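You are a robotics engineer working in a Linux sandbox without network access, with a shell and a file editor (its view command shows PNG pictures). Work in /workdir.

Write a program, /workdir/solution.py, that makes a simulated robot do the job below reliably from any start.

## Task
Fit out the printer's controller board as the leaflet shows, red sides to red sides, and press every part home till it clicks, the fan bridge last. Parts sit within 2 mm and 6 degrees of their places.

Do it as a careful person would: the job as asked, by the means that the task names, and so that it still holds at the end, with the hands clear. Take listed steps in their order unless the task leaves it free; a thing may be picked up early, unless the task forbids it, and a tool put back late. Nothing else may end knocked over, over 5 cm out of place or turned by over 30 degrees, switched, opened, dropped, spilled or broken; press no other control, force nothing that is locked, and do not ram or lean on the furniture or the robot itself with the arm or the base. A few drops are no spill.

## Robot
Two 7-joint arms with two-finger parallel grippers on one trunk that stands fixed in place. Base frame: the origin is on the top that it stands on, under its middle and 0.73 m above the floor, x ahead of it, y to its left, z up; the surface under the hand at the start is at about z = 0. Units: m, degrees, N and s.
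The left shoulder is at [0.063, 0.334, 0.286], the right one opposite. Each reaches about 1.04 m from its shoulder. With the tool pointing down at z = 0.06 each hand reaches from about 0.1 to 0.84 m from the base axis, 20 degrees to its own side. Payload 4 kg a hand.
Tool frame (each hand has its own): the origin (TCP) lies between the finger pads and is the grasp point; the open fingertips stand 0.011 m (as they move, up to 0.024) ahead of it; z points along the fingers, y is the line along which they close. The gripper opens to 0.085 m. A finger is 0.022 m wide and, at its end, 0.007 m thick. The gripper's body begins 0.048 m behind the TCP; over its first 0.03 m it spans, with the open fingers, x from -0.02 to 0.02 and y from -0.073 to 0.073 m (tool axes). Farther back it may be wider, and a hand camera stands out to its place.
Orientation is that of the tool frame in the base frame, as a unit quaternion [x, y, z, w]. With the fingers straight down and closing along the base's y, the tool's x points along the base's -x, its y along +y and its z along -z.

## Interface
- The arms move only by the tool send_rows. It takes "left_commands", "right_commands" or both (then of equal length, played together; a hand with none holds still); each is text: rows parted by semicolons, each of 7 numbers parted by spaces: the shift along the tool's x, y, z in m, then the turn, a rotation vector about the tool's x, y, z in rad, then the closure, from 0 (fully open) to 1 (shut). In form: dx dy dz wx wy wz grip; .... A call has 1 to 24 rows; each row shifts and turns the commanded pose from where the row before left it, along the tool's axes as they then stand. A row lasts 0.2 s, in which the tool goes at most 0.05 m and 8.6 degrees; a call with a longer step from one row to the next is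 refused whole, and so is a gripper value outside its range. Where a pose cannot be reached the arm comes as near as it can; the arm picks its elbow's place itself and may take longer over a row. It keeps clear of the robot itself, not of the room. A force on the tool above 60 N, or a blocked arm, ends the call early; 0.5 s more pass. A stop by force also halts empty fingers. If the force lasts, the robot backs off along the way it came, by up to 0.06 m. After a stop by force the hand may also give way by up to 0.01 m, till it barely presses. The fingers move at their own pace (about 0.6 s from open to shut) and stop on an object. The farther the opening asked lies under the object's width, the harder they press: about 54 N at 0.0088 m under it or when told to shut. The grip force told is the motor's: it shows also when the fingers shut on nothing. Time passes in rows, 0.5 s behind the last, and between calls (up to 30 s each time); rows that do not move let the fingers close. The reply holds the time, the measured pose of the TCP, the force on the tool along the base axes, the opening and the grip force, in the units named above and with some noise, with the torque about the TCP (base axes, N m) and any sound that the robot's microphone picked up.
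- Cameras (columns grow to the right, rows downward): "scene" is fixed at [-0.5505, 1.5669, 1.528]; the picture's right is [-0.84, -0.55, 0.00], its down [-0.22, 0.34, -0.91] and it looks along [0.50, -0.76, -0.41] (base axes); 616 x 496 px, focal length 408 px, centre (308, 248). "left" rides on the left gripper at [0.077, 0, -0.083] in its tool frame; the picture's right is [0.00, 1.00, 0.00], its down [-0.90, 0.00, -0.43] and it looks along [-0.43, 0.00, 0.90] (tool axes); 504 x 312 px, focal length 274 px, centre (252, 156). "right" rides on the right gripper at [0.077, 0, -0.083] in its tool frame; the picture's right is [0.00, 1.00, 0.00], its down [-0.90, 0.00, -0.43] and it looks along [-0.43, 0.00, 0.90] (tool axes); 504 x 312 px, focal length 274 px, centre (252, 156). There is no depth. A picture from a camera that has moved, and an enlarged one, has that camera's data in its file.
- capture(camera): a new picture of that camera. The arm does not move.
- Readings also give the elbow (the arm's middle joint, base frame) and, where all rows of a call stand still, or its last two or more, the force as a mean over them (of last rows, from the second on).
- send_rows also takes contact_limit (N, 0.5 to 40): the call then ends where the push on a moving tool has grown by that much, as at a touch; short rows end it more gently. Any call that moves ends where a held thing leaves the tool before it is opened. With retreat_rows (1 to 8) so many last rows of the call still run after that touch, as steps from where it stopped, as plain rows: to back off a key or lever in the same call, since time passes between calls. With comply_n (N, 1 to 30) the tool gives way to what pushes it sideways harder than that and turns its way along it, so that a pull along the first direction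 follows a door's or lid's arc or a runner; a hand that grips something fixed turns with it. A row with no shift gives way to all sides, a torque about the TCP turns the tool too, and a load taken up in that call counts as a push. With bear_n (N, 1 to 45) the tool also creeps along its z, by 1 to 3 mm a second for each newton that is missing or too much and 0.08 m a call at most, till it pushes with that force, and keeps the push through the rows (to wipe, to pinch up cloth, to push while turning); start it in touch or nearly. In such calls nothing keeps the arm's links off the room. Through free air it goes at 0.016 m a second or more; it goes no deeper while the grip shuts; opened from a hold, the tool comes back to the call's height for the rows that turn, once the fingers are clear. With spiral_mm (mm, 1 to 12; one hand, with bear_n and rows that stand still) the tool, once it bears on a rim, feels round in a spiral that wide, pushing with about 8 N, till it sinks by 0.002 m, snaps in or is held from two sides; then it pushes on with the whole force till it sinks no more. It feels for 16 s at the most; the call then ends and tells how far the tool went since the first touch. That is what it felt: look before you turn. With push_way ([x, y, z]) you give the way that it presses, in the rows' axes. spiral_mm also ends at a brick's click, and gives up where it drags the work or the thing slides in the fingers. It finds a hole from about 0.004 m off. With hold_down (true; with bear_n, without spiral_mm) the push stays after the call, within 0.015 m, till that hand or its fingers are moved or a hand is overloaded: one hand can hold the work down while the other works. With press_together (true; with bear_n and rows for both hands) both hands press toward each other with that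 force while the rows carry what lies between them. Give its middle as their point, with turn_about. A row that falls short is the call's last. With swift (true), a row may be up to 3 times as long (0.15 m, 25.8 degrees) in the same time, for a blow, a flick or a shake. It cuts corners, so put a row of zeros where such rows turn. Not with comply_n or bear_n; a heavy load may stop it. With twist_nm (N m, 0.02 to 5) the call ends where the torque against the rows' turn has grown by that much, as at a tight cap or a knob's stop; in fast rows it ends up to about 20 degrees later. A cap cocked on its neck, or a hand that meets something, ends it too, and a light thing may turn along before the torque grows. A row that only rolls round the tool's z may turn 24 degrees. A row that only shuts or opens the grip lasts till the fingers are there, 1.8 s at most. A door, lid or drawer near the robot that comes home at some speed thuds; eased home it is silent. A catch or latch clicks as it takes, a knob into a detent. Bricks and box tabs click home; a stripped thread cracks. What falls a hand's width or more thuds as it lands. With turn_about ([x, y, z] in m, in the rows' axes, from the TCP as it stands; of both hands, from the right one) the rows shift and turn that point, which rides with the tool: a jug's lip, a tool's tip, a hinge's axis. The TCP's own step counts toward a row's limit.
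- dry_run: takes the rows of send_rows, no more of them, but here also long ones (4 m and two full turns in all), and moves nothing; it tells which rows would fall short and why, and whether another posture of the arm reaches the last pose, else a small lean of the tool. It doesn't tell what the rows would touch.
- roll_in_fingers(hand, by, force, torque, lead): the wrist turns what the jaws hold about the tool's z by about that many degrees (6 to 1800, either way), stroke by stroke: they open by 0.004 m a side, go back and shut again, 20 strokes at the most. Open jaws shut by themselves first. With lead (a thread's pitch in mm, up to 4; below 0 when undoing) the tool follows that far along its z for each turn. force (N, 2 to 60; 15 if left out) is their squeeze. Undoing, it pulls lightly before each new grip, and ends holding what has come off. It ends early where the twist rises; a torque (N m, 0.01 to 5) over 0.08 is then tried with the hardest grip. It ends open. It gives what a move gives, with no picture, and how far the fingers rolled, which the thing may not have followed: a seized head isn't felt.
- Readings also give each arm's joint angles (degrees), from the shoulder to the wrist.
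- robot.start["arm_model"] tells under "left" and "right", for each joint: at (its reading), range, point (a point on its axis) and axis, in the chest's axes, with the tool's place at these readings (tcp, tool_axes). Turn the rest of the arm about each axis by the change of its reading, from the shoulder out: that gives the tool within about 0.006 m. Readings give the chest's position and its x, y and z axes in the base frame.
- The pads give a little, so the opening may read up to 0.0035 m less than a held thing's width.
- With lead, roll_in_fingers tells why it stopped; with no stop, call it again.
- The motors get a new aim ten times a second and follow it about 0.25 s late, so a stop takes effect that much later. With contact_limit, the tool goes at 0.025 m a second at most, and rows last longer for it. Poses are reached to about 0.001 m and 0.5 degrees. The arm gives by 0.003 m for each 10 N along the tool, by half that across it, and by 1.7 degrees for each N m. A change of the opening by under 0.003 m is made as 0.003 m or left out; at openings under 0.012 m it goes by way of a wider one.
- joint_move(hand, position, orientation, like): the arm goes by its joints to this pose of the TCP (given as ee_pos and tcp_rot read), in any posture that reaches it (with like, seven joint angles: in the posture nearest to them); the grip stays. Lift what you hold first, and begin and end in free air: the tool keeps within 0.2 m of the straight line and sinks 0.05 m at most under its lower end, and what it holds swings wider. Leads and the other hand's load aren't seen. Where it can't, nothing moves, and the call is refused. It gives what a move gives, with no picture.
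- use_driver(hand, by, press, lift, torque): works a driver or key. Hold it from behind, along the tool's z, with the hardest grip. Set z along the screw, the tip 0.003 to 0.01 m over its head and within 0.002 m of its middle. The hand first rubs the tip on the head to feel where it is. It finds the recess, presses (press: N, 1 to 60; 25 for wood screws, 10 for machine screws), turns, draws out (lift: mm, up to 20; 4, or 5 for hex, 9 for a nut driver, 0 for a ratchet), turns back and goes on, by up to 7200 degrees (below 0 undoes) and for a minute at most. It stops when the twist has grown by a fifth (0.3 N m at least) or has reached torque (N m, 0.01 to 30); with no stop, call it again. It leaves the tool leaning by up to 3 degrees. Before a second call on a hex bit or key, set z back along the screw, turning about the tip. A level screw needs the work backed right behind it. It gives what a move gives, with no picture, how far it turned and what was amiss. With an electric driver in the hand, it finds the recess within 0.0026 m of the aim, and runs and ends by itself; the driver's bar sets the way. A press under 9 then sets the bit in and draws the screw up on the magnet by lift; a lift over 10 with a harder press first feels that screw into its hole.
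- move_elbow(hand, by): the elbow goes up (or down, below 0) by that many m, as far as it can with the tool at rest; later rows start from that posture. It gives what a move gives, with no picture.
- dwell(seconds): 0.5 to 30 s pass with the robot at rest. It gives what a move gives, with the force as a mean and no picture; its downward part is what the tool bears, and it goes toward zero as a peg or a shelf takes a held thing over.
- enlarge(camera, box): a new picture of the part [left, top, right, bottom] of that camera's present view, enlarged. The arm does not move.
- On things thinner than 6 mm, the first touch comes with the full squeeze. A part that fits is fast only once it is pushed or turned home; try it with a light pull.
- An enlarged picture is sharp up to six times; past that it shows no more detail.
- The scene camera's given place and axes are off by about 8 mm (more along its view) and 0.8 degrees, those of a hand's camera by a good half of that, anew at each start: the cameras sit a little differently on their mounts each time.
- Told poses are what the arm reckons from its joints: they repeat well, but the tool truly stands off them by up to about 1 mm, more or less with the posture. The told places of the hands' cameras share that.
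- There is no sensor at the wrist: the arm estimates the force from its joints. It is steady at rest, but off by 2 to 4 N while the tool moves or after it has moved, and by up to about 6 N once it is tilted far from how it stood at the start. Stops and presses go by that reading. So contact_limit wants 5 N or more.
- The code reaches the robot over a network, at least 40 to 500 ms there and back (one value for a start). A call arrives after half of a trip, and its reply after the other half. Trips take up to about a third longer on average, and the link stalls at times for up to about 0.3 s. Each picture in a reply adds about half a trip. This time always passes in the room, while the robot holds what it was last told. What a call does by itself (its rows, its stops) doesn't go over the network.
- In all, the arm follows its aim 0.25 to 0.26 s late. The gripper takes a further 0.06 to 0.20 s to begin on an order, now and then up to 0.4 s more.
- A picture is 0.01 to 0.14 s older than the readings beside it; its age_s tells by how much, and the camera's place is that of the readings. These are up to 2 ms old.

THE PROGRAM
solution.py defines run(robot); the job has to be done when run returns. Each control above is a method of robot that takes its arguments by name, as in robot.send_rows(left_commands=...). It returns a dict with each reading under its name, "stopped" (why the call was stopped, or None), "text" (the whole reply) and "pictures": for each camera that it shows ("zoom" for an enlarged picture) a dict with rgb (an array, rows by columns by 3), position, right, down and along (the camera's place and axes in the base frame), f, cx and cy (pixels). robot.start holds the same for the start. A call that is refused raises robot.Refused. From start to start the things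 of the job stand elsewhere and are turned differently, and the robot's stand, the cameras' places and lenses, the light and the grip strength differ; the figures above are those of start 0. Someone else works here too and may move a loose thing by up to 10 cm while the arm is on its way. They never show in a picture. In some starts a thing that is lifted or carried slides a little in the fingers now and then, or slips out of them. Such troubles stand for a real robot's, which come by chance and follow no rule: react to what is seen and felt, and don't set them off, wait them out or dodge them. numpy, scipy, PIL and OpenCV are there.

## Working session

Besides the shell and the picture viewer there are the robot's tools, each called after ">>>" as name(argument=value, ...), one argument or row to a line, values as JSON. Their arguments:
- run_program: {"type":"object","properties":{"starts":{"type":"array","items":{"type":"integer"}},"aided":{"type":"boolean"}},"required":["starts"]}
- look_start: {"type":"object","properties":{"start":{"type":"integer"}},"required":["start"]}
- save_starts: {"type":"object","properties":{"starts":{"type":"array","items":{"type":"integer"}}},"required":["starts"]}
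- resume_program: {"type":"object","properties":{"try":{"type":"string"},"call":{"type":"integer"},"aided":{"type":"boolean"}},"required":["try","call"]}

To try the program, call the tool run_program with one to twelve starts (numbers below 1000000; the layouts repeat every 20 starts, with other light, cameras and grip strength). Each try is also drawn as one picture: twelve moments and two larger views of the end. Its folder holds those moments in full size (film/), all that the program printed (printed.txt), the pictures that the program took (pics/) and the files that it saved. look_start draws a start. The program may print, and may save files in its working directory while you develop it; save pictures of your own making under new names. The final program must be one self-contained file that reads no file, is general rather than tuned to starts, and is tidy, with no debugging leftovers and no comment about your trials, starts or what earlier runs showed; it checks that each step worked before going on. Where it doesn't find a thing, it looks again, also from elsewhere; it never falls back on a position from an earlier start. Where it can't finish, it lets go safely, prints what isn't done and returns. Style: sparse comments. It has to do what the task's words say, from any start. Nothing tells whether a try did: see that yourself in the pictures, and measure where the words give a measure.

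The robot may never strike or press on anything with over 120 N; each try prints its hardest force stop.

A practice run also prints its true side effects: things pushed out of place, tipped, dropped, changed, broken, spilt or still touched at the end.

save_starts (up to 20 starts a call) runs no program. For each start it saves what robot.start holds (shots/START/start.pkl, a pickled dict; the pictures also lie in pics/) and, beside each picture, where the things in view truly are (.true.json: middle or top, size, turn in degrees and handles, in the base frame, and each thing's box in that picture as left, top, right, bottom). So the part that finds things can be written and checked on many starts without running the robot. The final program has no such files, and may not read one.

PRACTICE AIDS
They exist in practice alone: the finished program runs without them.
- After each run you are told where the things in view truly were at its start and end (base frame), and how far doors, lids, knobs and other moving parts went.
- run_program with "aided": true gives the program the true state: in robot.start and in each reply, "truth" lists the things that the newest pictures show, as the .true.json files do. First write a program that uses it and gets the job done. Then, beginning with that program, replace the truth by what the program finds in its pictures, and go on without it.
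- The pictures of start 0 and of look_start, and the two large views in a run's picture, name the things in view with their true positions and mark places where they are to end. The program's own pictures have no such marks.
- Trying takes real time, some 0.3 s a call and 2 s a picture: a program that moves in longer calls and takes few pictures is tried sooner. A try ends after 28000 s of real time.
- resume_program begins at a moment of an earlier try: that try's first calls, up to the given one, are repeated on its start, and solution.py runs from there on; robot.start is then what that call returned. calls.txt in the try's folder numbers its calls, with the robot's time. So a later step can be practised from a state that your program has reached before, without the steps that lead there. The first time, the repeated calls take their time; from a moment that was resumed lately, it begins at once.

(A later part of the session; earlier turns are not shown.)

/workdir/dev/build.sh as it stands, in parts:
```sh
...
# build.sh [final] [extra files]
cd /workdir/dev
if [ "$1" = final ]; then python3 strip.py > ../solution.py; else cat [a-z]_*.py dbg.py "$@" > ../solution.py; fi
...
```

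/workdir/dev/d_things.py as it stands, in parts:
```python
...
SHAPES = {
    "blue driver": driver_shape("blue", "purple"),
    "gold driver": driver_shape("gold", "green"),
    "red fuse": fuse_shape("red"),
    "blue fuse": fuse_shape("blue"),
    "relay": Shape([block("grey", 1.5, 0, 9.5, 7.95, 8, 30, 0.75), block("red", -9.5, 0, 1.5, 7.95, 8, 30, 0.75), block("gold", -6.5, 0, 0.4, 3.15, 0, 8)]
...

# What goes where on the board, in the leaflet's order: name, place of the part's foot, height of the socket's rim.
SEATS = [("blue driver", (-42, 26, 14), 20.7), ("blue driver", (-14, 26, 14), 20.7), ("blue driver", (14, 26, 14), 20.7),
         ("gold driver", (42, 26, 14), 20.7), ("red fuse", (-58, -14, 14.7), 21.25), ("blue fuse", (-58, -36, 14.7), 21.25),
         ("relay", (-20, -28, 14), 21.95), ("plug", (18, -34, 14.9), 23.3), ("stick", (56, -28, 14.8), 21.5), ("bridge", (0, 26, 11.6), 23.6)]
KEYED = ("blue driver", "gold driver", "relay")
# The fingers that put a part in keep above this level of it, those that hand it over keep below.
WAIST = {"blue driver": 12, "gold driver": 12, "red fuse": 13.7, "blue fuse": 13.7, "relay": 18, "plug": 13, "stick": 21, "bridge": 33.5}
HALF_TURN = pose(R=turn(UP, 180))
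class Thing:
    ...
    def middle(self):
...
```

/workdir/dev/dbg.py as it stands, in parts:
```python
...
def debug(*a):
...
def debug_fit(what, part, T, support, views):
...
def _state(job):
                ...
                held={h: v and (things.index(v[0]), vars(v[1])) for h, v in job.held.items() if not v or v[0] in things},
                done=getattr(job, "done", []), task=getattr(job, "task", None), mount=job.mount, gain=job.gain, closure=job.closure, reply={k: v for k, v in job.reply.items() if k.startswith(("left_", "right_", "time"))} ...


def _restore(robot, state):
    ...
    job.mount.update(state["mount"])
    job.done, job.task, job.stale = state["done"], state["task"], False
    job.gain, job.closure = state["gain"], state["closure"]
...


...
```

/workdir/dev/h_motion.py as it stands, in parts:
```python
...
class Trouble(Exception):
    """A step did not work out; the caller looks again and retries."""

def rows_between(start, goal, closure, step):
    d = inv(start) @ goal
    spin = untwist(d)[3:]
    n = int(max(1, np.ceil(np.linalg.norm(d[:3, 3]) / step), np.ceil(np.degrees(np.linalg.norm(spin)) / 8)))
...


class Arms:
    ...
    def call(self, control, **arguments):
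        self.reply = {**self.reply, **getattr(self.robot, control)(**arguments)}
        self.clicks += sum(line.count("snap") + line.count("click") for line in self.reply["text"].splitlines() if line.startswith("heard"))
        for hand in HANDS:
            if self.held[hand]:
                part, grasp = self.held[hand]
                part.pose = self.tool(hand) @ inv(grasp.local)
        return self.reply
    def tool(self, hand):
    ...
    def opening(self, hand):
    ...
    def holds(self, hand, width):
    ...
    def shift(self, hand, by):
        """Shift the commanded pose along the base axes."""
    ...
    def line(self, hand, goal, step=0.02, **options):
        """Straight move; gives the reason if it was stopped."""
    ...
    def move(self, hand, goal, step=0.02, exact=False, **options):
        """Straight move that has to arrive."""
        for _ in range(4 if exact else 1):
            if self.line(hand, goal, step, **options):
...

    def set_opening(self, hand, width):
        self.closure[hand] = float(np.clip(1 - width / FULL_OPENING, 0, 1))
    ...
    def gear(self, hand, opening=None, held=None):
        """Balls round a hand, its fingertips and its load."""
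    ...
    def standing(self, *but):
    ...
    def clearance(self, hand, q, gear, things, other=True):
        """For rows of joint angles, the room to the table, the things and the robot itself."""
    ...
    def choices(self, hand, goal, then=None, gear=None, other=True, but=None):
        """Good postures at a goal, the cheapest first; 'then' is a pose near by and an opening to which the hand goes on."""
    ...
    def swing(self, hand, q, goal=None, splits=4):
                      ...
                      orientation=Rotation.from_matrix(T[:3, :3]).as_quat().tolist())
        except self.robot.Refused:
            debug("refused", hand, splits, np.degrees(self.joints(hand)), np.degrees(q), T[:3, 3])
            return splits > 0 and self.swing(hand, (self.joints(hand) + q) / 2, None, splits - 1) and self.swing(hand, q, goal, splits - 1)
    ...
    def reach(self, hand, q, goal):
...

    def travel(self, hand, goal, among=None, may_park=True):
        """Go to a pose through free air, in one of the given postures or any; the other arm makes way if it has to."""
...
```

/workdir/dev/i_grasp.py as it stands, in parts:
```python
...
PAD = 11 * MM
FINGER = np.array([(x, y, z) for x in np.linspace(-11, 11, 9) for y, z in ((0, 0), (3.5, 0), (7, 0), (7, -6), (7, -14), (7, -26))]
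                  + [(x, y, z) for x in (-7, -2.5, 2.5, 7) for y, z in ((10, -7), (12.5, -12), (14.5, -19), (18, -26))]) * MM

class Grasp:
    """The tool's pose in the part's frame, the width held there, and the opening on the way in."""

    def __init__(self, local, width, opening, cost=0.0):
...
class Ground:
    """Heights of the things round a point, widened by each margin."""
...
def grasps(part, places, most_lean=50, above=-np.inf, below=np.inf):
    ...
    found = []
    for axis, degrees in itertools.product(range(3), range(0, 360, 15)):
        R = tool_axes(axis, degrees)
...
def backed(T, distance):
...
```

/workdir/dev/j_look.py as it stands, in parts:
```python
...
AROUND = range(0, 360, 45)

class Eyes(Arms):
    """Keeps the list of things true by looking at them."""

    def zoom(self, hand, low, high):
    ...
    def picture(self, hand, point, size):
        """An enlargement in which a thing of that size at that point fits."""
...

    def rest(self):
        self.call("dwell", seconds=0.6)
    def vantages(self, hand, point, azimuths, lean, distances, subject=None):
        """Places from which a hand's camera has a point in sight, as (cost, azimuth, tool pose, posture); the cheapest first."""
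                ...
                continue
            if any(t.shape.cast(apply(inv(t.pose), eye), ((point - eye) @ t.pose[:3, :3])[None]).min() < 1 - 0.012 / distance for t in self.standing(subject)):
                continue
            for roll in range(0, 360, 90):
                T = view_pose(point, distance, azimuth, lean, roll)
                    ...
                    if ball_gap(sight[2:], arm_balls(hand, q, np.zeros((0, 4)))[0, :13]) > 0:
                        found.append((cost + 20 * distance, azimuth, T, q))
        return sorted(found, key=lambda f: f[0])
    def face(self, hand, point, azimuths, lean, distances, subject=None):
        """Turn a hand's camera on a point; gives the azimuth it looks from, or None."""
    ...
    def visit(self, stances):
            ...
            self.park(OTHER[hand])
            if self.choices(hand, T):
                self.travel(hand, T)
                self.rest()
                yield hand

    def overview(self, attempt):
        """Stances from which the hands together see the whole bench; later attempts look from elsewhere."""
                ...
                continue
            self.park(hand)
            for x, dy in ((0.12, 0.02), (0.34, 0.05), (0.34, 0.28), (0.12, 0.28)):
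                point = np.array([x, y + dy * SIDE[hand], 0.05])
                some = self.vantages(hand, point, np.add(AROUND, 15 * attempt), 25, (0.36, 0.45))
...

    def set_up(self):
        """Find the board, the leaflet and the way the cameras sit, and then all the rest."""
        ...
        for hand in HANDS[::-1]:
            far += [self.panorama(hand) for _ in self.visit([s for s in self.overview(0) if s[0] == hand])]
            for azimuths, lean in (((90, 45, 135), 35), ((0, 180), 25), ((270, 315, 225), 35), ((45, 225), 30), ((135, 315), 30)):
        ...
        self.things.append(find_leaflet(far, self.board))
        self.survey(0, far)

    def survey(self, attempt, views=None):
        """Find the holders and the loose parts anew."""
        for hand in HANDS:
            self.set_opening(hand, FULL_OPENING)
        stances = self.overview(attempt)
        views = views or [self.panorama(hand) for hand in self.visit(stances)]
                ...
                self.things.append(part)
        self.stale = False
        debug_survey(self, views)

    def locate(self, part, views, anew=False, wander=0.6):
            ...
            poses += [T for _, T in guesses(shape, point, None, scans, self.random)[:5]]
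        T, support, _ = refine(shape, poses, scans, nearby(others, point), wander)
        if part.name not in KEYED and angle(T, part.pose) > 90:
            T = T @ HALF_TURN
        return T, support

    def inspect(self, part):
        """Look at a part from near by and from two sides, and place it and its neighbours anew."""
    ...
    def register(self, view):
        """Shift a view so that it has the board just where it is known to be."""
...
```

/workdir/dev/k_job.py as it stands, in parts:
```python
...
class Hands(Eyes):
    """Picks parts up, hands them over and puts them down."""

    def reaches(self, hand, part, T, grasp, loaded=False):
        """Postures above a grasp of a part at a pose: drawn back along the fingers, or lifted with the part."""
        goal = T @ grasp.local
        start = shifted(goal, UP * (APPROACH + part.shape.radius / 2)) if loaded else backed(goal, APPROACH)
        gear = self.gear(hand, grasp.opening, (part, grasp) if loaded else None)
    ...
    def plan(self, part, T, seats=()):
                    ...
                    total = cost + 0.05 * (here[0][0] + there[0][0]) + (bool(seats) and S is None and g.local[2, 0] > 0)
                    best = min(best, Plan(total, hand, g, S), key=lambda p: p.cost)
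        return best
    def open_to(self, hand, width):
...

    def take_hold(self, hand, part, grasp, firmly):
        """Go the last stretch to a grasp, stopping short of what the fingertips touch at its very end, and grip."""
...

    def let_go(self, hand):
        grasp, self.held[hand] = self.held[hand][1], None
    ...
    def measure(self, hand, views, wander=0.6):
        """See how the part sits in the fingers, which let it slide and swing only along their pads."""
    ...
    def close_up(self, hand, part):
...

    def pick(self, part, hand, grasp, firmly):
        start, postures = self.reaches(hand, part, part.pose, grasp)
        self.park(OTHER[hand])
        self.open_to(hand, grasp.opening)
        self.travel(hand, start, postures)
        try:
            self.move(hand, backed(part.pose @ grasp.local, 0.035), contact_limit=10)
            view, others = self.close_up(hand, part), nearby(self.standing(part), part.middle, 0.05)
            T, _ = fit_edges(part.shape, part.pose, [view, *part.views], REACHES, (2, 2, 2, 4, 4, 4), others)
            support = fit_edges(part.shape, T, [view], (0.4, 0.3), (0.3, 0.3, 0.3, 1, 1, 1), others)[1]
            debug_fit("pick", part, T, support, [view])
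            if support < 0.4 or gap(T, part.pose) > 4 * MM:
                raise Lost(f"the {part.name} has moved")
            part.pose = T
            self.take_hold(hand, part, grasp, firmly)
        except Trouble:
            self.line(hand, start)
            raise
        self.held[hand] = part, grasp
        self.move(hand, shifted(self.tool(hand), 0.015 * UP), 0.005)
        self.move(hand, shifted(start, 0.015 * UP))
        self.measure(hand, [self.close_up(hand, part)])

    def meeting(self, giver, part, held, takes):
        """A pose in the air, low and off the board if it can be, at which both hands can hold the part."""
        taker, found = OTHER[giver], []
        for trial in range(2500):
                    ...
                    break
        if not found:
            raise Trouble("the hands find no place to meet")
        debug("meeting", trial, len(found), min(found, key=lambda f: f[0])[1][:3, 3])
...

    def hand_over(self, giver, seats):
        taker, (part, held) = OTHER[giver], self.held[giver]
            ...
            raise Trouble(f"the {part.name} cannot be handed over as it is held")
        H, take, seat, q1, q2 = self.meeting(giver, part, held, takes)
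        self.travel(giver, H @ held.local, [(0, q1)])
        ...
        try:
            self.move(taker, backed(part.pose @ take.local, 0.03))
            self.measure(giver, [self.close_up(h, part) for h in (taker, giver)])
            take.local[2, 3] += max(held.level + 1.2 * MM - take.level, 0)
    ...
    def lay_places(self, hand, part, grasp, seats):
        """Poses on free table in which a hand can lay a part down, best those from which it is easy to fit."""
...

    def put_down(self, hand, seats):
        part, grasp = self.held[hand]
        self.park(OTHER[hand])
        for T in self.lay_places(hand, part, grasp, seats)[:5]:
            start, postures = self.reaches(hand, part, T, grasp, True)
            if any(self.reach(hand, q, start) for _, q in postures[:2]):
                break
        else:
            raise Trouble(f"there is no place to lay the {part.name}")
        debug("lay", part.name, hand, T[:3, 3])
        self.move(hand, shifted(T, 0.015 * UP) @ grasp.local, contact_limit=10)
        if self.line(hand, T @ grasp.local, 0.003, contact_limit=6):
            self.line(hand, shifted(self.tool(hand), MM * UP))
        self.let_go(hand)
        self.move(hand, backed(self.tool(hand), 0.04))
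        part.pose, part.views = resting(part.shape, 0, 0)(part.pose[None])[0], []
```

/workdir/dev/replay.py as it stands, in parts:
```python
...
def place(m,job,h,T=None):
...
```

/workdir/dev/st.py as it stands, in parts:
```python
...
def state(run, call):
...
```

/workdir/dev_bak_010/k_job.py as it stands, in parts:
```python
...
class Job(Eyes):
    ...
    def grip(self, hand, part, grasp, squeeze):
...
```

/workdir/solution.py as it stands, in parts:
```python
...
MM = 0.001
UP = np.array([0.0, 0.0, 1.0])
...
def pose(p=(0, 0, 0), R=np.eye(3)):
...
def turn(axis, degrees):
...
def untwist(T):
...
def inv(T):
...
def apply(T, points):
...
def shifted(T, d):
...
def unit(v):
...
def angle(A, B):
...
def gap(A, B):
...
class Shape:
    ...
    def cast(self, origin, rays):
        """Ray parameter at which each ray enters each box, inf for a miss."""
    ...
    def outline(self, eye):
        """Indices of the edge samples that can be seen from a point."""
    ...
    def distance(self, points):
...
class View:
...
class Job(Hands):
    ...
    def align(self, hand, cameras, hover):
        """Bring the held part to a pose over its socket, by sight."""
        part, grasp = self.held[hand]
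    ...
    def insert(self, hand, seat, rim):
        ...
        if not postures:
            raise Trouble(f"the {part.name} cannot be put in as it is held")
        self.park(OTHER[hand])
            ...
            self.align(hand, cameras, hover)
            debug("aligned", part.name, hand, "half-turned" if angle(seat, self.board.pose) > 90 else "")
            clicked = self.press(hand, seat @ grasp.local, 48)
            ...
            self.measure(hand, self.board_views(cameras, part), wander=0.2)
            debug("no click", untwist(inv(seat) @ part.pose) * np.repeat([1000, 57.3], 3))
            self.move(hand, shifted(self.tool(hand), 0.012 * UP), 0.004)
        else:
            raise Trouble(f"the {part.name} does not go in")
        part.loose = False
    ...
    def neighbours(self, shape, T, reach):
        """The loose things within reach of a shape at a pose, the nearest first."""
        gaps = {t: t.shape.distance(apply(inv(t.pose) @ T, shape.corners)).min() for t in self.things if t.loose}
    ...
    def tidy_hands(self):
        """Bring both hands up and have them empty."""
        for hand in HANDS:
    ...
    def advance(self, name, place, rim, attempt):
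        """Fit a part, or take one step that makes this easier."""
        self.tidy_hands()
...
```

```bash
cd /workdir && cat > /tmp/ed.py <<'EOF'
def sub(f,a,b,n=1):
    f='/workdir/dev/'+f; s=open(f).read(); assert a in s,(f,a); open(f,'w').write(s.replace(a,b,n))
def between(f,a,b,new):
    f='/workdir/dev/'+f; s=open(f).read(); i=s.index(a); k=s.index(b,i) if b else len(s); open(f,'w').write(s[:i]+new+s[k:])
EOF
cp /tmp/ed.py dev/ed.py; cat > /tmp/e1.py <<'EOF'
import sys; sys.path.insert(0,'/workdir/dev')
from ed import *
# ---- motion
sub('h_motion.py','''

def rows_between''','''

class Declined(Trouble):
    """The robot refused a call."""


def rows_between''')
sub('h_motion.py','''        self.reply = {**self.reply, **getattr(self.robot, control)(**arguments)}
''','''        try:
            self.reply = {**self.reply, **getattr(self.robot, control)(**arguments)}
        except self.robot.Refused as refusal:
            raise Declined(str(refusal)) from None
''')
sub('h_motion.py','except self.robot.Refused:\n            debug("refused"','except Declined:\n            debug("refused"')
between('h_motion.py','        for _ in range(4 if exact else 1):','    def set_opening','''        for _ in range(4 if exact else 2):
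            if self.line(hand, goal, step, **options):
                raise Trouble(f"the {hand} hand was stopped: {self.reply['stopped']}")
            if gap(self.tool(hand), goal) < (0.2 if exact else 2.5) * MM and angle(self.tool(hand), goal) < (0.25 if exact else 3):
                break
        if gap(self.tool(hand), goal) > 4 * MM:
            raise Trouble(f"the {hand} hand fell short")

''')
between('h_motion.py','    def travel(self',None,'''    def travel(self, hand, goal, among=None):
        """Go to a pose through free air, in one of the given postures or any; the other arm makes way if it has to."""
        for _ in range(2):
            for _, q in (among or self.choices(hand, goal))[:4]:
                if self.clearance(hand, q, self.gear(hand), [])[0] > 0 and self.reach(hand, q, goal):
                    return
            self.park(OTHER[hand])
        raise Trouble(f"no way for the {hand} arm")

    def withdraw(self, hand):
        """Try to take a hand out to its own side."""
        spot = np.array([0.3, 0.58 * SIDE[hand], 0.33])
        if np.linalg.norm(self.tool(hand)[:3, 3] - spot) < 0.02:
            return True
        goals = [pose(spot, turn(UP, a) @ DOWN) for a in range(0, 360, 45)]
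        ways = sorted(((cost, q, T) for T in goals for cost, q in self.choices(hand, T)[:2]), key=lambda w: w[0])
        return any(self.reach(hand, q, T) for _, q, T in ways[:4])

    def park(self, hand):
        for _ in range(2):
            if self.withdraw(hand) or (not self.held[OTHER[hand]] and self.withdraw(OTHER[hand]) and self.withdraw(hand)):
                return
            self.line(hand, shifted(self.tool(hand), 0.05 * UP), contact_limit=10)
        raise Trouble(f"the {hand} arm cannot make way")
''')
# ---- grasps
between('i_grasp.py','FINGER = ','\n\nclass Grasp','''FINGER = np.array([(x, y, z) for x in np.linspace(-11, 11, 9) for y, z in ((0, 0), (3.5, 0), (7, 0), (7, -8), (7, -18))]
                  + [(x, y, z) for x in (-11, 11) for y in (0, 7) for z in np.arange(-35, 0, 2.5)]
                  + [(x, y, z) for x in (-7, 0, 7) for y, z in ((10, -7), (12.5, -12), (14.5, -19), (18, -26))]) * MM
''')
sub('i_grasp.py','itertools.product(range(3), range(0, 360, 15))','itertools.product(range(2 if np.isfinite([above, below]).any() else 3), range(0, 360, 15))')
# ---- look
sub('j_look.py','''class Eyes(Arms):
    """Keeps the list of things true by looking at them."""
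''','''def in_sight(part, eye, screens):
    """The share of a part's edges that the screens (shape, pose) leave open to a point."""
    rays = apply(part.pose, part.shape.points[part.shape.outline(apply(inv(part.pose), eye))]) - eye
    return np.mean(np.all([np.ones(len(rays), bool)] + [shape.cast(apply(inv(T), eye), rays @ T[:3, :3]).min(0) > 0.99 for shape, T in screens], 0))


class Eyes(Arms):
    """Keeps the list of things true by looking at them."""
''')
between('j_look.py','''            if any(t.shape.cast(apply(inv(t.pose), eye)''','            for roll in range','''            screens = nearby(self.standing(subject), point, distance)
            if any(shape.cast(apply(inv(T), eye), ((point - eye) @ T[:3, :3])[None]).min() < 1 - 0.012 / distance for shape, T in screens):
                continue
            hidden = 1 - in_sight(subject, eye, screens) if subject and subject.loose else 0
''')
sub('j_look.py','cost + 20 * distance,','cost + 20 * distance + 25 * hidden,')
sub('j_look.py','''            if self.choices(hand, T):
                self.travel(hand, T)
                self.rest()''','''            if any(self.reach(hand, q, T) for _, q in self.choices(hand, T)[:4]):
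                self.rest()''')
between('j_look.py','    def overview(self','    def set_up','''    def overview(self, elsewhere=False):
        """Stances from which the hands together see the whole bench: the plain ones, or others drawn by lot."""
        stances, y = [], self.board.pose[1, 3]
        for hand in HANDS[::-1]:
            if not elsewhere:
                stances += [(hand, view_pose((x, y + dy * SIDE[hand], 0), 0.48, roll=roll)) for x, dy, roll in ((0.25, 0.2, 0), (0.22, 0.12, 180))]
                continue
            self.park(OTHER[hand])
            for x, dy in ((0.12, 0.02), (0.34, 0.05), (0.34, 0.28), (0.12, 0.28)):
                point = np.array([x, y + dy * SIDE[hand], 0.05])
                some = self.vantages(hand, point, np.add(AROUND, self.random.uniform(0, 45)), 25, (0.36, 0.45))
                stances += [(hand, some[self.random.integers(len(some))][2])] if some else []
        return stances

''')
sub('j_look.py','self.overview(0)','self.overview()')
sub('j_look.py','self.survey(0, far)','self.survey(views=far)')
sub('j_look.py','def survey(self, attempt, views=None)','def survey(self, elsewhere=False, views=None)')
sub('j_look.py','self.overview(attempt)','self.overview(elsewhere)')
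sub('j_look.py','''        for hand in HANDS:
            self.set_opening(hand, FULL_OPENING)
        stances''','''        for hand in HANDS:
            self.park(hand)
            self.set_opening(hand, FULL_OPENING)
        stances''')
sub('j_look.py','''                self.set_opening(hand, FULL_OPENING)
                azimuth = self.face(''','''                self.spread(hand)
                azimuth = self.face(''')
sub('j_look.py','''            self.park(hand)
            self.set_opening(hand, FULL_OPENING)
        stances''','''            self.park(hand)
            self.spread(hand)
        stances''')
sub('j_look.py','''    def rest(self):''','''    def spread(self, hand):
        if self.closure[hand]:
            self.set_opening(hand, FULL_OPENING)

    def rest(self):''')
sub('j_look.py','''        T, support, _ = refine(shape, poses, scans, nearby(others, point), wander)
        if part.name not in KEYED and angle(T, part.pose) > 90:
            T = T @ HALF_TURN
        return T, support''','''        T, support, score = refine(shape, poses, scans, nearby(others, point), wander)
        if part.name in KEYED:
            debug("keyed", merit(support, score), merit(*refine(shape, [T @ HALF_TURN], scans, nearby(others, point), wander)[1:]))
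            T, support, _ = refine(shape, [T, T @ HALF_TURN], scans, nearby(others, point), wander)
        return T, support''')
# ---- hands
sub('k_job.py','''    """Picks parts up, hands them over and puts them down."""
''','''    """Picks parts up, hands them over and puts them down."""

    def __init__(self, robot):
        super().__init__(robot)
        self.failures = []
''')
sub('k_job.py','''                    best = min(best''','''                    total += 6 * sum(h == hand and gap(F, T @ g.local) < 0.015 and angle(F, T @ g.local) < 20 for h, F in self.failures)
                    best = min(best''')
between('k_job.py','    def take_hold','    def let_go','''    def take_hold(self, hand, part, grasp, firmly, feel=0.0):
        """Go the last stretch to a grasp, and by 'feel' farther to find the ground; stop short of what is touched there, and grip."""
        goal = part.pose @ grasp.local
        self.move(hand, backed(goal, 0.018), 0.005, exact=True, contact_limit=8)
        if self.line(hand, backed(goal, -feel), 0.003, contact_limit=6):
            short = -apply(inv(goal), self.tool(hand)[:3, 3])[2]
            debug("touched", hand, feel, untwist(inv(goal) @ self.tool(hand))[:3] * 1000)
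            if short > 2.5 * MM:
                raise Trouble(f"something is in the way of the {hand} hand")
            self.line(hand, backed(self.tool(hand), 0.8 * MM))
        self.set_opening(hand, 0 if firmly else grasp.width - 3 * MM)
        debug("grip", hand, grasp.width, self.opening(hand), self.reply[hand + "_gripper_force"], apply(inv(goal), self.tool(hand)[:3, 3]) * 1000)
        if not self.holds(hand, grasp.width):
            self.set_opening(hand, grasp.opening)
            raise Trouble(f"the {hand} hand did not get hold of the {part.name}")
        grasp.local = grasp.local @ pose(apply(inv(goal), self.tool(hand)[:3, 3]) * [1, 0, 1])

''')
between('k_job.py','    def pick(self','    def meeting','''    def pick(self, part, hand, grasp, firmly):
        start, postures = self.reaches(hand, part, part.pose, grasp)
        self.failures.append((hand, part.pose @ grasp.local))
        self.park(OTHER[hand])
        self.open_to(hand, grasp.opening)
        self.travel(hand, start, postures)
        try:
            self.move(hand, backed(part.pose @ grasp.local, 0.035), contact_limit=10)
            view, others = self.close_up(hand, part), nearby(self.standing(part), part.middle, 0.05)
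            T, _ = fit_edges(part.shape, part.pose, [view, *part.views], REACHES, (2, 2, 2, 4, 4, 4), others)
            support = fit_edges(part.shape, T, [view], (0.4, 0.3), (0.3, 0.3, 0.3, 1, 1, 1), others)[1]
            debug_fit("pick", part, T, support, [view])
            if support < 0.4 or gap(T, part.pose) > 4 * MM:
                raise Trouble(f"the {part.name} has moved")
            part.pose, flat = T, np.ptp(apply(T, part.shape.corners)[:, 2]) < 0.009
            self.take_hold(hand, part, grasp, firmly, 4 * MM * flat)
        except Trouble:
            self.line(hand, start)
            raise
        self.failures.pop()
        self.held[hand] = part, grasp
        self.move(hand, shifted(self.tool(hand), 0.015 * UP), 0.005)
        self.move(hand, shifted(start, 0.015 * UP))
        self.measure(hand, [self.close_up(hand, part)])

''')
sub('k_job.py','''    def meeting(self, giver, part, held, takes):
        """A pose in the air, low and off the board if it can be, at which both hands can hold the part."""''','''    def meetings(self, giver, part, held, takes):
        """Poses in the air at which both hands can hold the part; those that are low and off the board first."""''')
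between('k_job.py','''        if not found:
            raise Trouble("the hands find no place''','    def hand_over','''        debug("meeting", trial, len(found))
        return [f[1:] for f in sorted(found, key=lambda f: f[0])]

''')
between('k_job.py','        H, take, seat, q1, q2 = self.meeting(','''        try:
            self.move(taker''','''        for H, take, seat, q1, q2 in self.meetings(giver, part, held, takes):
            self.open_to(taker, take.opening)
            if self.reach(giver, q1, H @ held.local) and self.reach(taker, q2, backed(H @ take.local, 0.09)):
                break
        else:
            raise Trouble("the hands find no place to meet")
''')
between('k_job.py','    def put_down',None,'''    def put_down(self, hand, seats):
        part, grasp = self.held[hand]
        self.park(OTHER[hand])
        for T in self.lay_places(hand, part, grasp, seats)[:8]:
            start, postures = self.reaches(hand, part, T, grasp, True)
            if any(self.reach(hand, q, start) for _, q in postures[:2]):
                break
        else:
            T = resting(part.shape, 0, 0)(part.pose[None].copy())[0]
        debug("lay", part.name, hand, apply(T, part.shape.middle))
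        if self.line(hand, shifted(T, 0.015 * UP) @ grasp.local, contact_limit=8) or self.line(hand, T @ grasp.local, 0.003, contact_limit=6):
            self.line(hand, shifted(self.tool(hand), MM * UP))
        part.views = []
        self.let_go(hand)
        self.move(hand, backed(self.tool(hand), 0.04))

    def fingertip_stance(self, part, path):
        """A hand and an upright tool pose in which its shut fingertips can follow a path over a part."""
        ground, found = Ground(self.standing(part), path[0]), []
        for hand, yaw in itertools.product(HANDS, range(0, 360, 30)):
            R = turn(UP, yaw) @ self.board.pose[:3, :3] @ DOWN
            first, last = (pose(p + tip_reach(0) * UP, R) for p in (path[0], path[-1]))
            tight = ground.fit(R, path, np.zeros(len(path)))[0].max()
            if tight < np.inf and self.choices(hand, backed(last, 0.05), (last, 0), self.gear(hand, 0), False, part):
                postures = self.choices(hand, backed(first, 0.05), (first, 0), self.gear(hand, 0), False, part)
                found += [(tight + 0.1 * postures[0][0], hand, first, postures)] if postures else []
        return min(found, key=lambda f: f[0], default=None)

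    def fingertips_over(self, hand, T, postures):
        self.park(OTHER[hand])
        self.set_opening(hand, 0)
        self.travel(hand, backed(T, 0.05), postures)
        self.move(hand, backed(T, 0.004), 0.008, exact=True, contact_limit=8)

    def drag(self, part):
        """Draw a part that cannot be gripped, under the shut fingertips, toward more room."""
        points, others = apply(part.pose, part.shape.points[::5]), self.standing(part)
        top, ways = np.r_[part.middle[:2], points[:, 2].max()], []

        def room(by):
            return min([0.03] + [shape.distance(apply(inv(T), points + by + 2 * MM * UP)).min() for shape, T in nearby(others, top, 0.1)])

        for azimuth in range(0, 360, 20):
            steps = np.arange(0, 0.041, 0.002)[:, None] * turn(UP, azimuth)[:, 0]
            count = np.argmin([room(by) > min(room(0), MM) - 0.3 * MM for by in steps] + [False])
            for k in {min(count, most) for most in (9, 15, 21)} - {0, 1, 2}:
                cost = min(self.plan(part, shifted(part.pose, steps[k - 1])).cost, 30)
                ways.append((cost + self.random.uniform(0, 2) - 0.1 * k, top + steps[:k]))
        for _, path in sorted(ways, key=lambda w: w[0]):
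            stance = self.fingertip_stance(part, path)
            if stance:
                break
        else:
            raise Trouble(f"the {part.name} cannot be got at")
        _, hand, T, postures = stance
        debug("drag", part.name, hand, path[0], path[-1])
        self.fingertips_over(hand, T, postures)
        self.line(hand, backed(T, -0.005), 0.002, contact_limit=5)
        self.line(hand, shifted(self.tool(hand), path[-1] - path[0] - 0.5 * MM * UP), 0.002, contact_limit=15)
        part.pose, part.views = shifted(part.pose, (self.tool(hand) - T)[:3, 3] * [1, 1, 0]), []
        self.move(hand, backed(self.tool(hand), 0.06))
''')
EOF
python3 /tmp/e1.py && cat > dev/l_job.py <<'EOF'


# ---------------------------------------------------------------- the job

GIVE, MOST_PUSH = 0.13 * MM, 48


class Job(Hands):

    def __init__(self, robot):
        super().__init__(robot)
        self.done, self.stale = [], False

    def seat_poses(self, task):
        T = self.board.pose @ pose(np.array(task.place) * MM)
        return [T] if task.name in KEYED else [T, T @ HALF_TURN]

    def seats_for(self, part):
        return self.seat_poses(next(task for task in SEATS if task.name == part.name and task not in self.done))

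    def watch(self, hand):
        """Turn the other hand's camera on a held part from where it adds the most to the holder's view; gives the hands that see it."""
        (part, grasp), watcher, tool = self.held[hand], OTHER[hand], self.tool(hand)
        foot, screens = part.pose[:3, 3], [(finger_shape(grasp.width), tool), *nearby(self.standing(), part.middle, 0.1)]

        def worth(azimuth, lean):
            eye = apply(view_pose(foot, 0.25, azimuth, lean), CAMERA[:3, 3])
            return in_sight(part, eye, screens) * (1 - (unit(eye - foot) @ unit(apply(tool, CAMERA[:3, 3]) - foot)) ** 2)

        self.spread(watcher)
        distances = np.array([0.19, 0.25, 0.32, 0.42]) + 0.5 * part.shape.radius
        for azimuth, lean in sorted(itertools.product(range(0, 360, 30), (72, 60, 48, 36)), key=lambda a: -worth(*a)):
            if self.face(watcher, foot - 0.008 * UP, [azimuth], lean, distances, self.board) is not None:
                debug("watch", azimuth, lean, worth(azimuth, lean))
                return [hand, watcher]
        return [hand]

    def board_views(self, hands, part):
        return [self.register(self.picture(h, part.middle - 0.007 * UP, 0.03 + 1.7 * part.shape.radius)) for h in hands]

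    def align(self, hand, cameras, hover):
        """Bring the held part to a pose over its socket, by sight."""
        part, grasp = self.held[hand]
        for height in (0.012, 0, 0, 0):
            self.move(hand, shifted(hover, height * UP) @ grasp.local, 0.005, exact=not height, contact_limit=6)
            before = part.pose
            self.measure(hand, self.board_views(cameras, part), wander=0.2)
            if not height and gap(part.pose, before) < 0.8 * MM and angle(part.pose, before) < 1.5:
                break
        self.move(hand, shifted(hover, -1.5 * MM * UP) @ grasp.local, exact=True)

    def press(self, hand, goal):
        """Push down toward a tool pose, giving way to the sides, till it clicks or will go no farther; then ease off."""
        zero, clicks, aim, extra = self.force(hand), self.clicks, self.tool(hand)[:3, 3], 1
        for _ in range(40):
            force, ahead = self.force(hand) - zero, goal[:3, 3] - self.tool(hand)[:3, 3]
            debug("  press", -ahead / MM, force, self.clicks - clicks)
            if force[2] > MOST_PUSH or ahead[2] > 4 * MM or extra == 0:
                break
            extra -= self.clicks > clicks
            step = np.r_[0.6 * ahead[:2], -1.3 * MM] if force[2] < 4 else np.r_[GIVE * (force - np.clip(force, -2.5, 2.5))[:2], -1.8 * MM]
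            aim = aim + step
            if self.shift(hand, step):
                return self.clicks > clicks
        self.shift(hand, self.tool(hand)[:3, 3] - aim)
        debug("  eased", (self.tool(hand)[:3, 3] - goal[:3, 3]) / MM, self.force(hand) - zero)
        return self.clicks > clicks

    def insert(self, hand, seat, task):
        """Put the held part in its socket and let go of it there."""
        part, grasp = self.held[hand]
        start, postures = self.reaches(hand, part, seat, grasp, True)
        if not postures:
            raise Trouble(f"the {part.name} cannot be put in as it is held")
        self.park(OTHER[hand])
        self.travel(hand, start, postures)
        depth = (task.rim - task.place[2]) * MM
        hover = shifted(seat, UP * (depth + 3 * MM))
        self.move(hand, shifted(hover, 0.012 * UP) @ grasp.local, contact_limit=10)
        cameras = self.watch(hand)
        for _ in range(3):
            self.align(hand, cameras, hover)
            debug("aligned", part.name, hand, "half-turned" if angle(seat, self.board.pose) > 90 else "")
            clicked = self.press(hand, seat @ grasp.local)
            if clicked:
                break
            self.measure(hand, self.board_views(cameras, part), wander=0.2)
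            debug("no click", untwist(inv(seat) @ part.pose) * np.repeat([1000, 57.3], 3))
            if gap(part.pose, seat) < depth - 2 * MM and angle(part.pose, seat) < 5:
                break
            self.move(hand, shifted(self.tool(hand), 0.012 * UP), 0.004)
        else:
            raise Trouble(f"the {part.name} does not go in")
        self.record(task, part, clicked)
        self.let_go(hand)
        self.confirm(hand, cameras, part, seat, task)

    def record(self, task, part, home):
        part.loose = not home
        self.done = [t for t in self.done if t != task] + [task] * bool(home)

    def sits(self, cameras, part, seat):
        """Whether a part is seen at its seat."""
        part.pose, others = seat, nearby(self.standing(part), apply(seat, part.shape.middle), 0.1)
        views = self.board_views(cameras, part)
        fits = [fit_edges(part.shape, shifted(seat, UP * z * MM), views, REACHES[2:], (1, 1, 2, 2, 2, 2), others, 0.2) for z in (0, 2, 4)]
        T, support = max(fits, key=lambda f: f[1] - 15 * gap(f[0], seat))
        debug_fit("seated", part, T, support, views)
        return support > 0.45 and gap(T, seat) < 1.5 * MM and angle(T, seat) < 5

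    def confirm(self, hand, cameras, part, seat, task):
        """Look at a part in its socket; press it with the fingertips if it has not clicked or stands proud."""
        seen = self.sits(cameras, part, seat)
        self.move(hand, backed(self.tool(hand), 0.04))
        if seen and task in self.done:
            return
        stance = self.fingertip_stance(part, apply(seat, [UP * part.shape.hi[:, 2].max()]))
        if not stance:
            raise Trouble(f"the {part.name} cannot be pressed")
        _, hand, T, postures = stance
        self.fingertips_over(hand, shifted(T, 0.005 * UP), postures)
        clicked = self.press(hand, T)
        self.move(hand, backed(T, 0.06))
        self.record(task, part, clicked or task in self.done)
        self.inspect(part)
        debug("pushed", clicked, untwist(inv(seat) @ part.pose) * np.repeat([1000, 57.3], 3))
        off = min(gap(part.pose, S) / (2 * MM) + angle(part.pose, S) / 12 for S in self.seat_poses(task))
        self.record(task, part, off < (2 if task in self.done else 0.8))

    def neighbours(self, shape, T, reach):
        """The loose things within reach of a shape at a pose, the nearest first."""
        gaps = {t: t.shape.distance(apply(inv(t.pose) @ T, shape.corners)).min() for t in self.things if t.loose}
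        return sorted((t for t in gaps if gaps[t] < reach), key=gaps.get)

    def cost_without(self, other, part):
        self.things.remove(other)
        cost = self.plan(part, part.pose).cost
        self.things.append(other)
        return cost

    def set_aside(self, part):
        """Move a part to open table; where it is hard to grip, move what hems it in, or drag it."""
        plan = self.plan(part, part.pose)
        for other in self.neighbours(part.shape, part.pose, 0.06) if plan.cost > 10 else ():
            if other is not part and self.cost_without(other, part) + self.plan(other, other.pose).cost < plan.cost:
                self.inspect(other)
                part, plan = other, self.plan(other, other.pose)
                break
        if plan.cost > 24:
            return self.drag(part)
        debug("aside", part.name, part.middle, plan.cost, plan.hand, plan.grasp.width, plan.grasp.opening, lean(part.pose @ plan.grasp.local))
        self.pick(part, plan.hand, plan.grasp, part.name == "bridge")
        self.put_down(plan.hand, self.seats_for(part))

    def tidy_hands(self):
        """Bring both hands up and have them empty."""
        for hand in HANDS:
            if self.held[hand] and not self.holds(hand, self.held[hand][1].width):
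                self.things.remove(self.held[hand][0])
                self.held[hand], self.stale = None, True
            if self.tool(hand)[2, 3] < 0.08:
                self.line(hand, shifted(self.tool(hand), UP * (0.1 - self.tool(hand)[2, 3])), 0.01)
        for hand in HANDS:
            if self.held[hand]:
                self.put_down(hand, self.seats_for(self.held[hand][0]))

    def advance(self, task, attempt):
        """Fit a part, or take one step that makes this easier."""
        self.tidy_hands()
        if self.stale or not any(t.loose and t.name == task.name for t in self.things):
            self.survey(elsewhere=not self.stale or attempt % 4 == 3)
            self.stale = False
        seats, parts = self.seat_poses(task), [t for t in self.things if t.loose and t.name == task.name]
        if not parts:
            raise Trouble(f"no {task.name} is to be seen")
        in_the_way = self.neighbours(SHAPES[task.name], seats[0], 0.02)
        part = in_the_way[0] if in_the_way else min(parts, key=lambda p: self.plan(p, p.pose, seats).cost)
        self.inspect(part)
        if part.name != task.name or len(in_the_way) > 1:
            return self.set_aside(part)
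        cost, hand, grasp, seat = self.plan(part, part.pose, seats)
        if cost >= min(self.plan(part, part.pose).cost + 9 + attempt, 24):
            return self.set_aside(part)
        debug("plan", task.name, part.middle, round(cost, 1), hand, grasp.width, grasp.opening, lean(part.pose @ grasp.local), seat is None)
        self.pick(part, hand, grasp, seat is not None)
        if seat is None:
            seat, hand = self.hand_over(hand, seats), OTHER[hand]
        self.insert(hand, seat, task)

    def fit(self, task):
        for attempt in range(10):
            if task in self.done:
                return
            try:
                self.advance(task, attempt)
            except Trouble as trouble:
                debug("TROUBLE", trouble)
                self.stale |= isinstance(trouble, Lost)

    def work(self):
        self.set_up()
        for task in SEATS[:-1] * 2:
            self.fit(task)
        if len(self.done) == len(SEATS) - 1:
            self.fit(SEATS[-1])

    def finish(self):
        self.tidy_hands()
        for hand in HANDS:
            self.park(hand)


def run(robot):
    job = Job(robot)
    for step in (job.work, job.finish):
        try:
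            step()
        except Trouble as trouble:
            print("Stopped:", trouble)
    missing = [task.name for task in SEATS if task not in job.done]
    print("Not fitted: " + ", ".join(missing) if missing else "All parts are fitted.")
EOF
python3 - <<'EOF'
import sys; sys.path.insert(0,'/workdir/dev')
from ed import *
between('d_things.py','# What goes where','KEYED','''# What goes where on the board, in the leaflet's order: name, place of the part's foot, height of the socket's rim.
Task = collections.namedtuple("Task", "name place rim")
SEATS = [*(Task("blue driver", (x, 26, 13.9), 20.7) for x in (-42, -14, 14)), Task("gold driver", (42, 26, 13.9), 20.7),
         Task("red fuse", (-58, -14, 14.6), 21.25), Task("blue fuse", (-58, -36, 14.6), 21.25), Task("relay", (-20, -28, 14), 21.95),
         Task("plug", (18, -34, 14.7), 23.3), Task("stick", (56, -28, 14), 21.5), Task("bridge", (0, 26, 11.6), 23.6)]
''')
sub('j_look.py','''        self.stale = False
''','')
sub('dbg.py','done=getattr(job, "done", []), task=getattr(job, "task", None),','done=[SEATS.index(t) for t in job.done],')
sub('dbg.py','job.done, job.task, job.stale = state["done"], state["task"], False','job.done = [SEATS[i] for i in state["done"] if isinstance(i, int)]')
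EOF
sed -i 's/job.seat_poses(\*seat\[:2\])/job.seat_poses(seat)/' /tmp/plancov.py /tmp/plandiag.py 2>/dev/null; ls /tmp/*.py; dev/build.sh; python3 -m pyflakes solution.py 2>&1 | head
```

```text
/tmp/a.py
/tmp/c1.py
/tmp/e1.py
/tmp/ed.py
/tmp/mem.py
/tmp/plancov.py
/tmp/plandiag.py
/tmp/sol_src.py
/tmp/t1.py
python3.13: No module named pyflakes
```

```bash
cd /workdir && ls dev && wc -l dev/*.py solution.py && cat dev/build.sh && cat dev/dbg.py
```

```text
a_geom.py
b_model.py
board.pkl
build.sh
c_arm.py
cmp.py
col.pkl
colstat.py
d_things.py
dbg.py
driver.pkl
e_edges.py
ed.py
f_colour.py
fitbig.py
fitboard.py
fitparts.py
fuse.pkl
g_find.py
gt.pkl
gt.py
h_motion.py
held.py
i_grasp.py
j_look.py
k_job.py
l_job.py
lg.py
mos.py
off.py
old
pk.py
plug.pkl
relay.pkl
replay.py
show.py
st.py
stick.pkl
testfind.py
tmp_collect.py
    58 dev/a_geom.py
    88 dev/b_model.py
   111 dev/c_arm.py
    16 dev/cmp.py
    24 dev/colstat.py
    85 dev/d_things.py
   102 dev/dbg.py
   102 dev/e_edges.py
     4 dev/ed.py
   127 dev/f_colour.py
    23 dev/fitbig.py
    43 dev/fitboard.py
    57 dev/fitparts.py
   217 dev/g_find.py
    24 dev/gt.py
   216 dev/h_motion.py
    23 dev/held.py
   123 dev/i_grasp.py
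   192 dev/j_look.py
   257 dev/k_job.py
   221 dev/l_job.py
    19 dev/lg.py
    14 dev/mos.py
    93 dev/off.py
     6 dev/pk.py
    52 dev/replay.py
    17 dev/show.py
    31 dev/st.py
    41 dev/testfind.py
    79 dev/tmp_collect.py
  1899 solution.py
  4364 total
#!/bin/bash
# build.sh [final] [extra files]
cd /workdir/dev
if [ "$1" = final ]; then python3 strip.py > ../solution.py; else cat [a-z]_*.py dbg.py "$@" > ../solution.py; fi
python3 -m py_compile ../solution.py && rm -rf ../__pycache__

import pickle as _pickle, time as _time
np.set_printoptions(precision=3, suppress=True, linewidth=200)
_S = {"n": 0, "calls": 0, "t": 0.0}


def debug(*a):
    with open("/dev/stdout" if _S.get("echo") else "log.txt", "a") as f:
        print(f"[{_S['calls']} {_S['t']:.0f}s]", *[round(float(x), 4) if isinstance(x, (float, np.floating)) else x for x in a], file=f)


def debug_reply(arms, control, arguments):
    _S["calls"] += 1
    _S["t"] = arms.reply["time_s"]
    if control in ("enlarge", "capture"):
        return
    lines = [l for l in arms.reply["text"].splitlines() if not l.startswith(("left_", "right_", "time_s", "chest", "truth", "sound: none", "left joints allow", "right joints allow", "stops so far"))]
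    if lines and lines != _S.get("lines"):
        debug("  reply", control, {k: v for k, v in arguments.items() if k in ("hand", "contact_limit", "bear_n", "spiral_mm")}, " | ".join(lines)[:400])
    _S["lines"] = lines


def _draw(v, shape, T, im=None):
    im = np.ascontiguousarray(v.rgb[:, :, ::-1]) if im is None else im
    if hasattr(shape, "points"):
        for u in v.project(apply(T, shape.points[shape.outline(apply(inv(T), v.pose[:3, 3]))])):
            if 0 <= u[0] < im.shape[1] - 1 and 0 <= u[1] < im.shape[0] - 1:
                im[int(round(u[1])), int(round(u[0]))] = (255, 255, 0)
    return im


def debug_fit(what, part, T, support, views):
    _S["n"] += 1
    if T is None:
        return debug(what, part.name, "no views")
    debug(f"#{_S['n']}", what, part.name, round(float(support), 2), "change", untwist(inv(part.pose) @ T) * np.repeat([1000, 57.3], 3))
    im = np.hstack([_draw(v, part.shape, T) for v in views])
    cv2.putText(im, f"{_S['n']} {what} {support:.2f}", (3, 14), 0, .5, (0, 255, 255), 1)
    cv2.imwrite(f"f{_S['n']:03d}_{what}.jpg", im)
    _pickle.dump((part.name, part.pose, T, [(v.hand, cv2.imencode(".png", v.rgb)[1], v.f, v.centre, v.pose, [(s.lo[0, 1] * 2, P) for s, P in v.fingers], v.gain) for v in views]), open(f"f{_S['n']:03d}.pkl", "wb"))


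def debug_survey(job, views):
    _S["n"] += 1
    debug(f"#{_S['n']}", "survey", [(t.name, (t.middle * 1000).round().astype(int).tolist(), round(180 - lean(t.pose))) for t in job.things if t.loose or t.name in ("holder", "leaflet")])
    ims = []
    for v in views[:4]:
        im = None
        for t in job.things:
            im = _draw(v, t.shape, t.pose, im)
        ims.append(im)
    ims += [0 * ims[0]] * (4 - len(ims))
    cv2.imwrite(f"f{_S['n']:03d}_survey.jpg", np.vstack([np.hstack(ims[:2]), np.hstack(ims[2:])]))
    _pickle.dump([(t.name, t.pose, t.loose, HOLDERS.index(t.shape) if t.name == "holder" else t.shape is MAST) for t in job.things], open(f"things{_S['n']:03d}.pkl", "wb"))


def _shape_key(shape):
    for k, v in [*SHAPES.items(), ("BOARD", BOARD), ("H0", HOLDERS[0]), ("H1", HOLDERS[1]), ("LEAFLET", LEAFLET), ("WALL", WALL), ("NEIGHBOURS", NEIGHBOURS), ("FEET", FEET), ("MAST", MAST)]:
        if v is shape:
            return k


def _state(job):
    things = [t for t in job.things if _shape_key(t.shape)]
    return dict(things=[(t.name, _shape_key(t.shape), {k: v for k, v in vars(t).items() if k not in ("name", "shape", "views")}) for t in things],
                held={h: v and (things.index(v[0]), vars(v[1])) for h, v in job.held.items() if not v or v[0] in things},
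                done=[SEATS.index(t) for t in job.done], mount=job.mount, gain=job.gain, closure=job.closure, reply={k: v for k, v in job.reply.items() if k.startswith(("left_", "right_", "time"))})


def _restore(robot, state):
    shapes = {**SHAPES, "BOARD": BOARD, "H0": HOLDERS[0], "H1": HOLDERS[1], "LEAFLET": LEAFLET, "WALL": WALL, "NEIGHBOURS": NEIGHBOURS, "FEET": FEET, "MAST": MAST}
    robot.start["pictures"] = {h: {"rgb": np.full((4, 4, 3), 128.0)} for h in HANDS}
    job = Job(robot)
    job.mount.update(state["mount"])
    job.done = [SEATS[i] for i in state["done"] if isinstance(i, int)]
    job.gain, job.closure = state["gain"], state["closure"]
    job.reply = {**state["reply"], **job.reply}
    for name, key, more in state["things"]:
        job.things.append(Thing(name, shapes[key], None))
        vars(job.things[-1]).update(more)
    job.board = next(t for t in job.things if t.name == "board")
    for h, v in state["held"].items():
        if v:
            g = Grasp(None, None, None)
            vars(g).update(v[1])
            job.held[h] = job.things[v[0]], g
    return job


_call = Arms.call


def _logged_call(self, control, **arguments):
    if type(self.robot).__name__ != "Fake":
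        with open("states.pkl", "ab") as f:
            _pickle.dump((_S["calls"], _state(self)), f)
    reply = _call(self, control, **arguments)
    debug_reply(self, control, arguments)
    return reply


Arms.call = _logged_call
```

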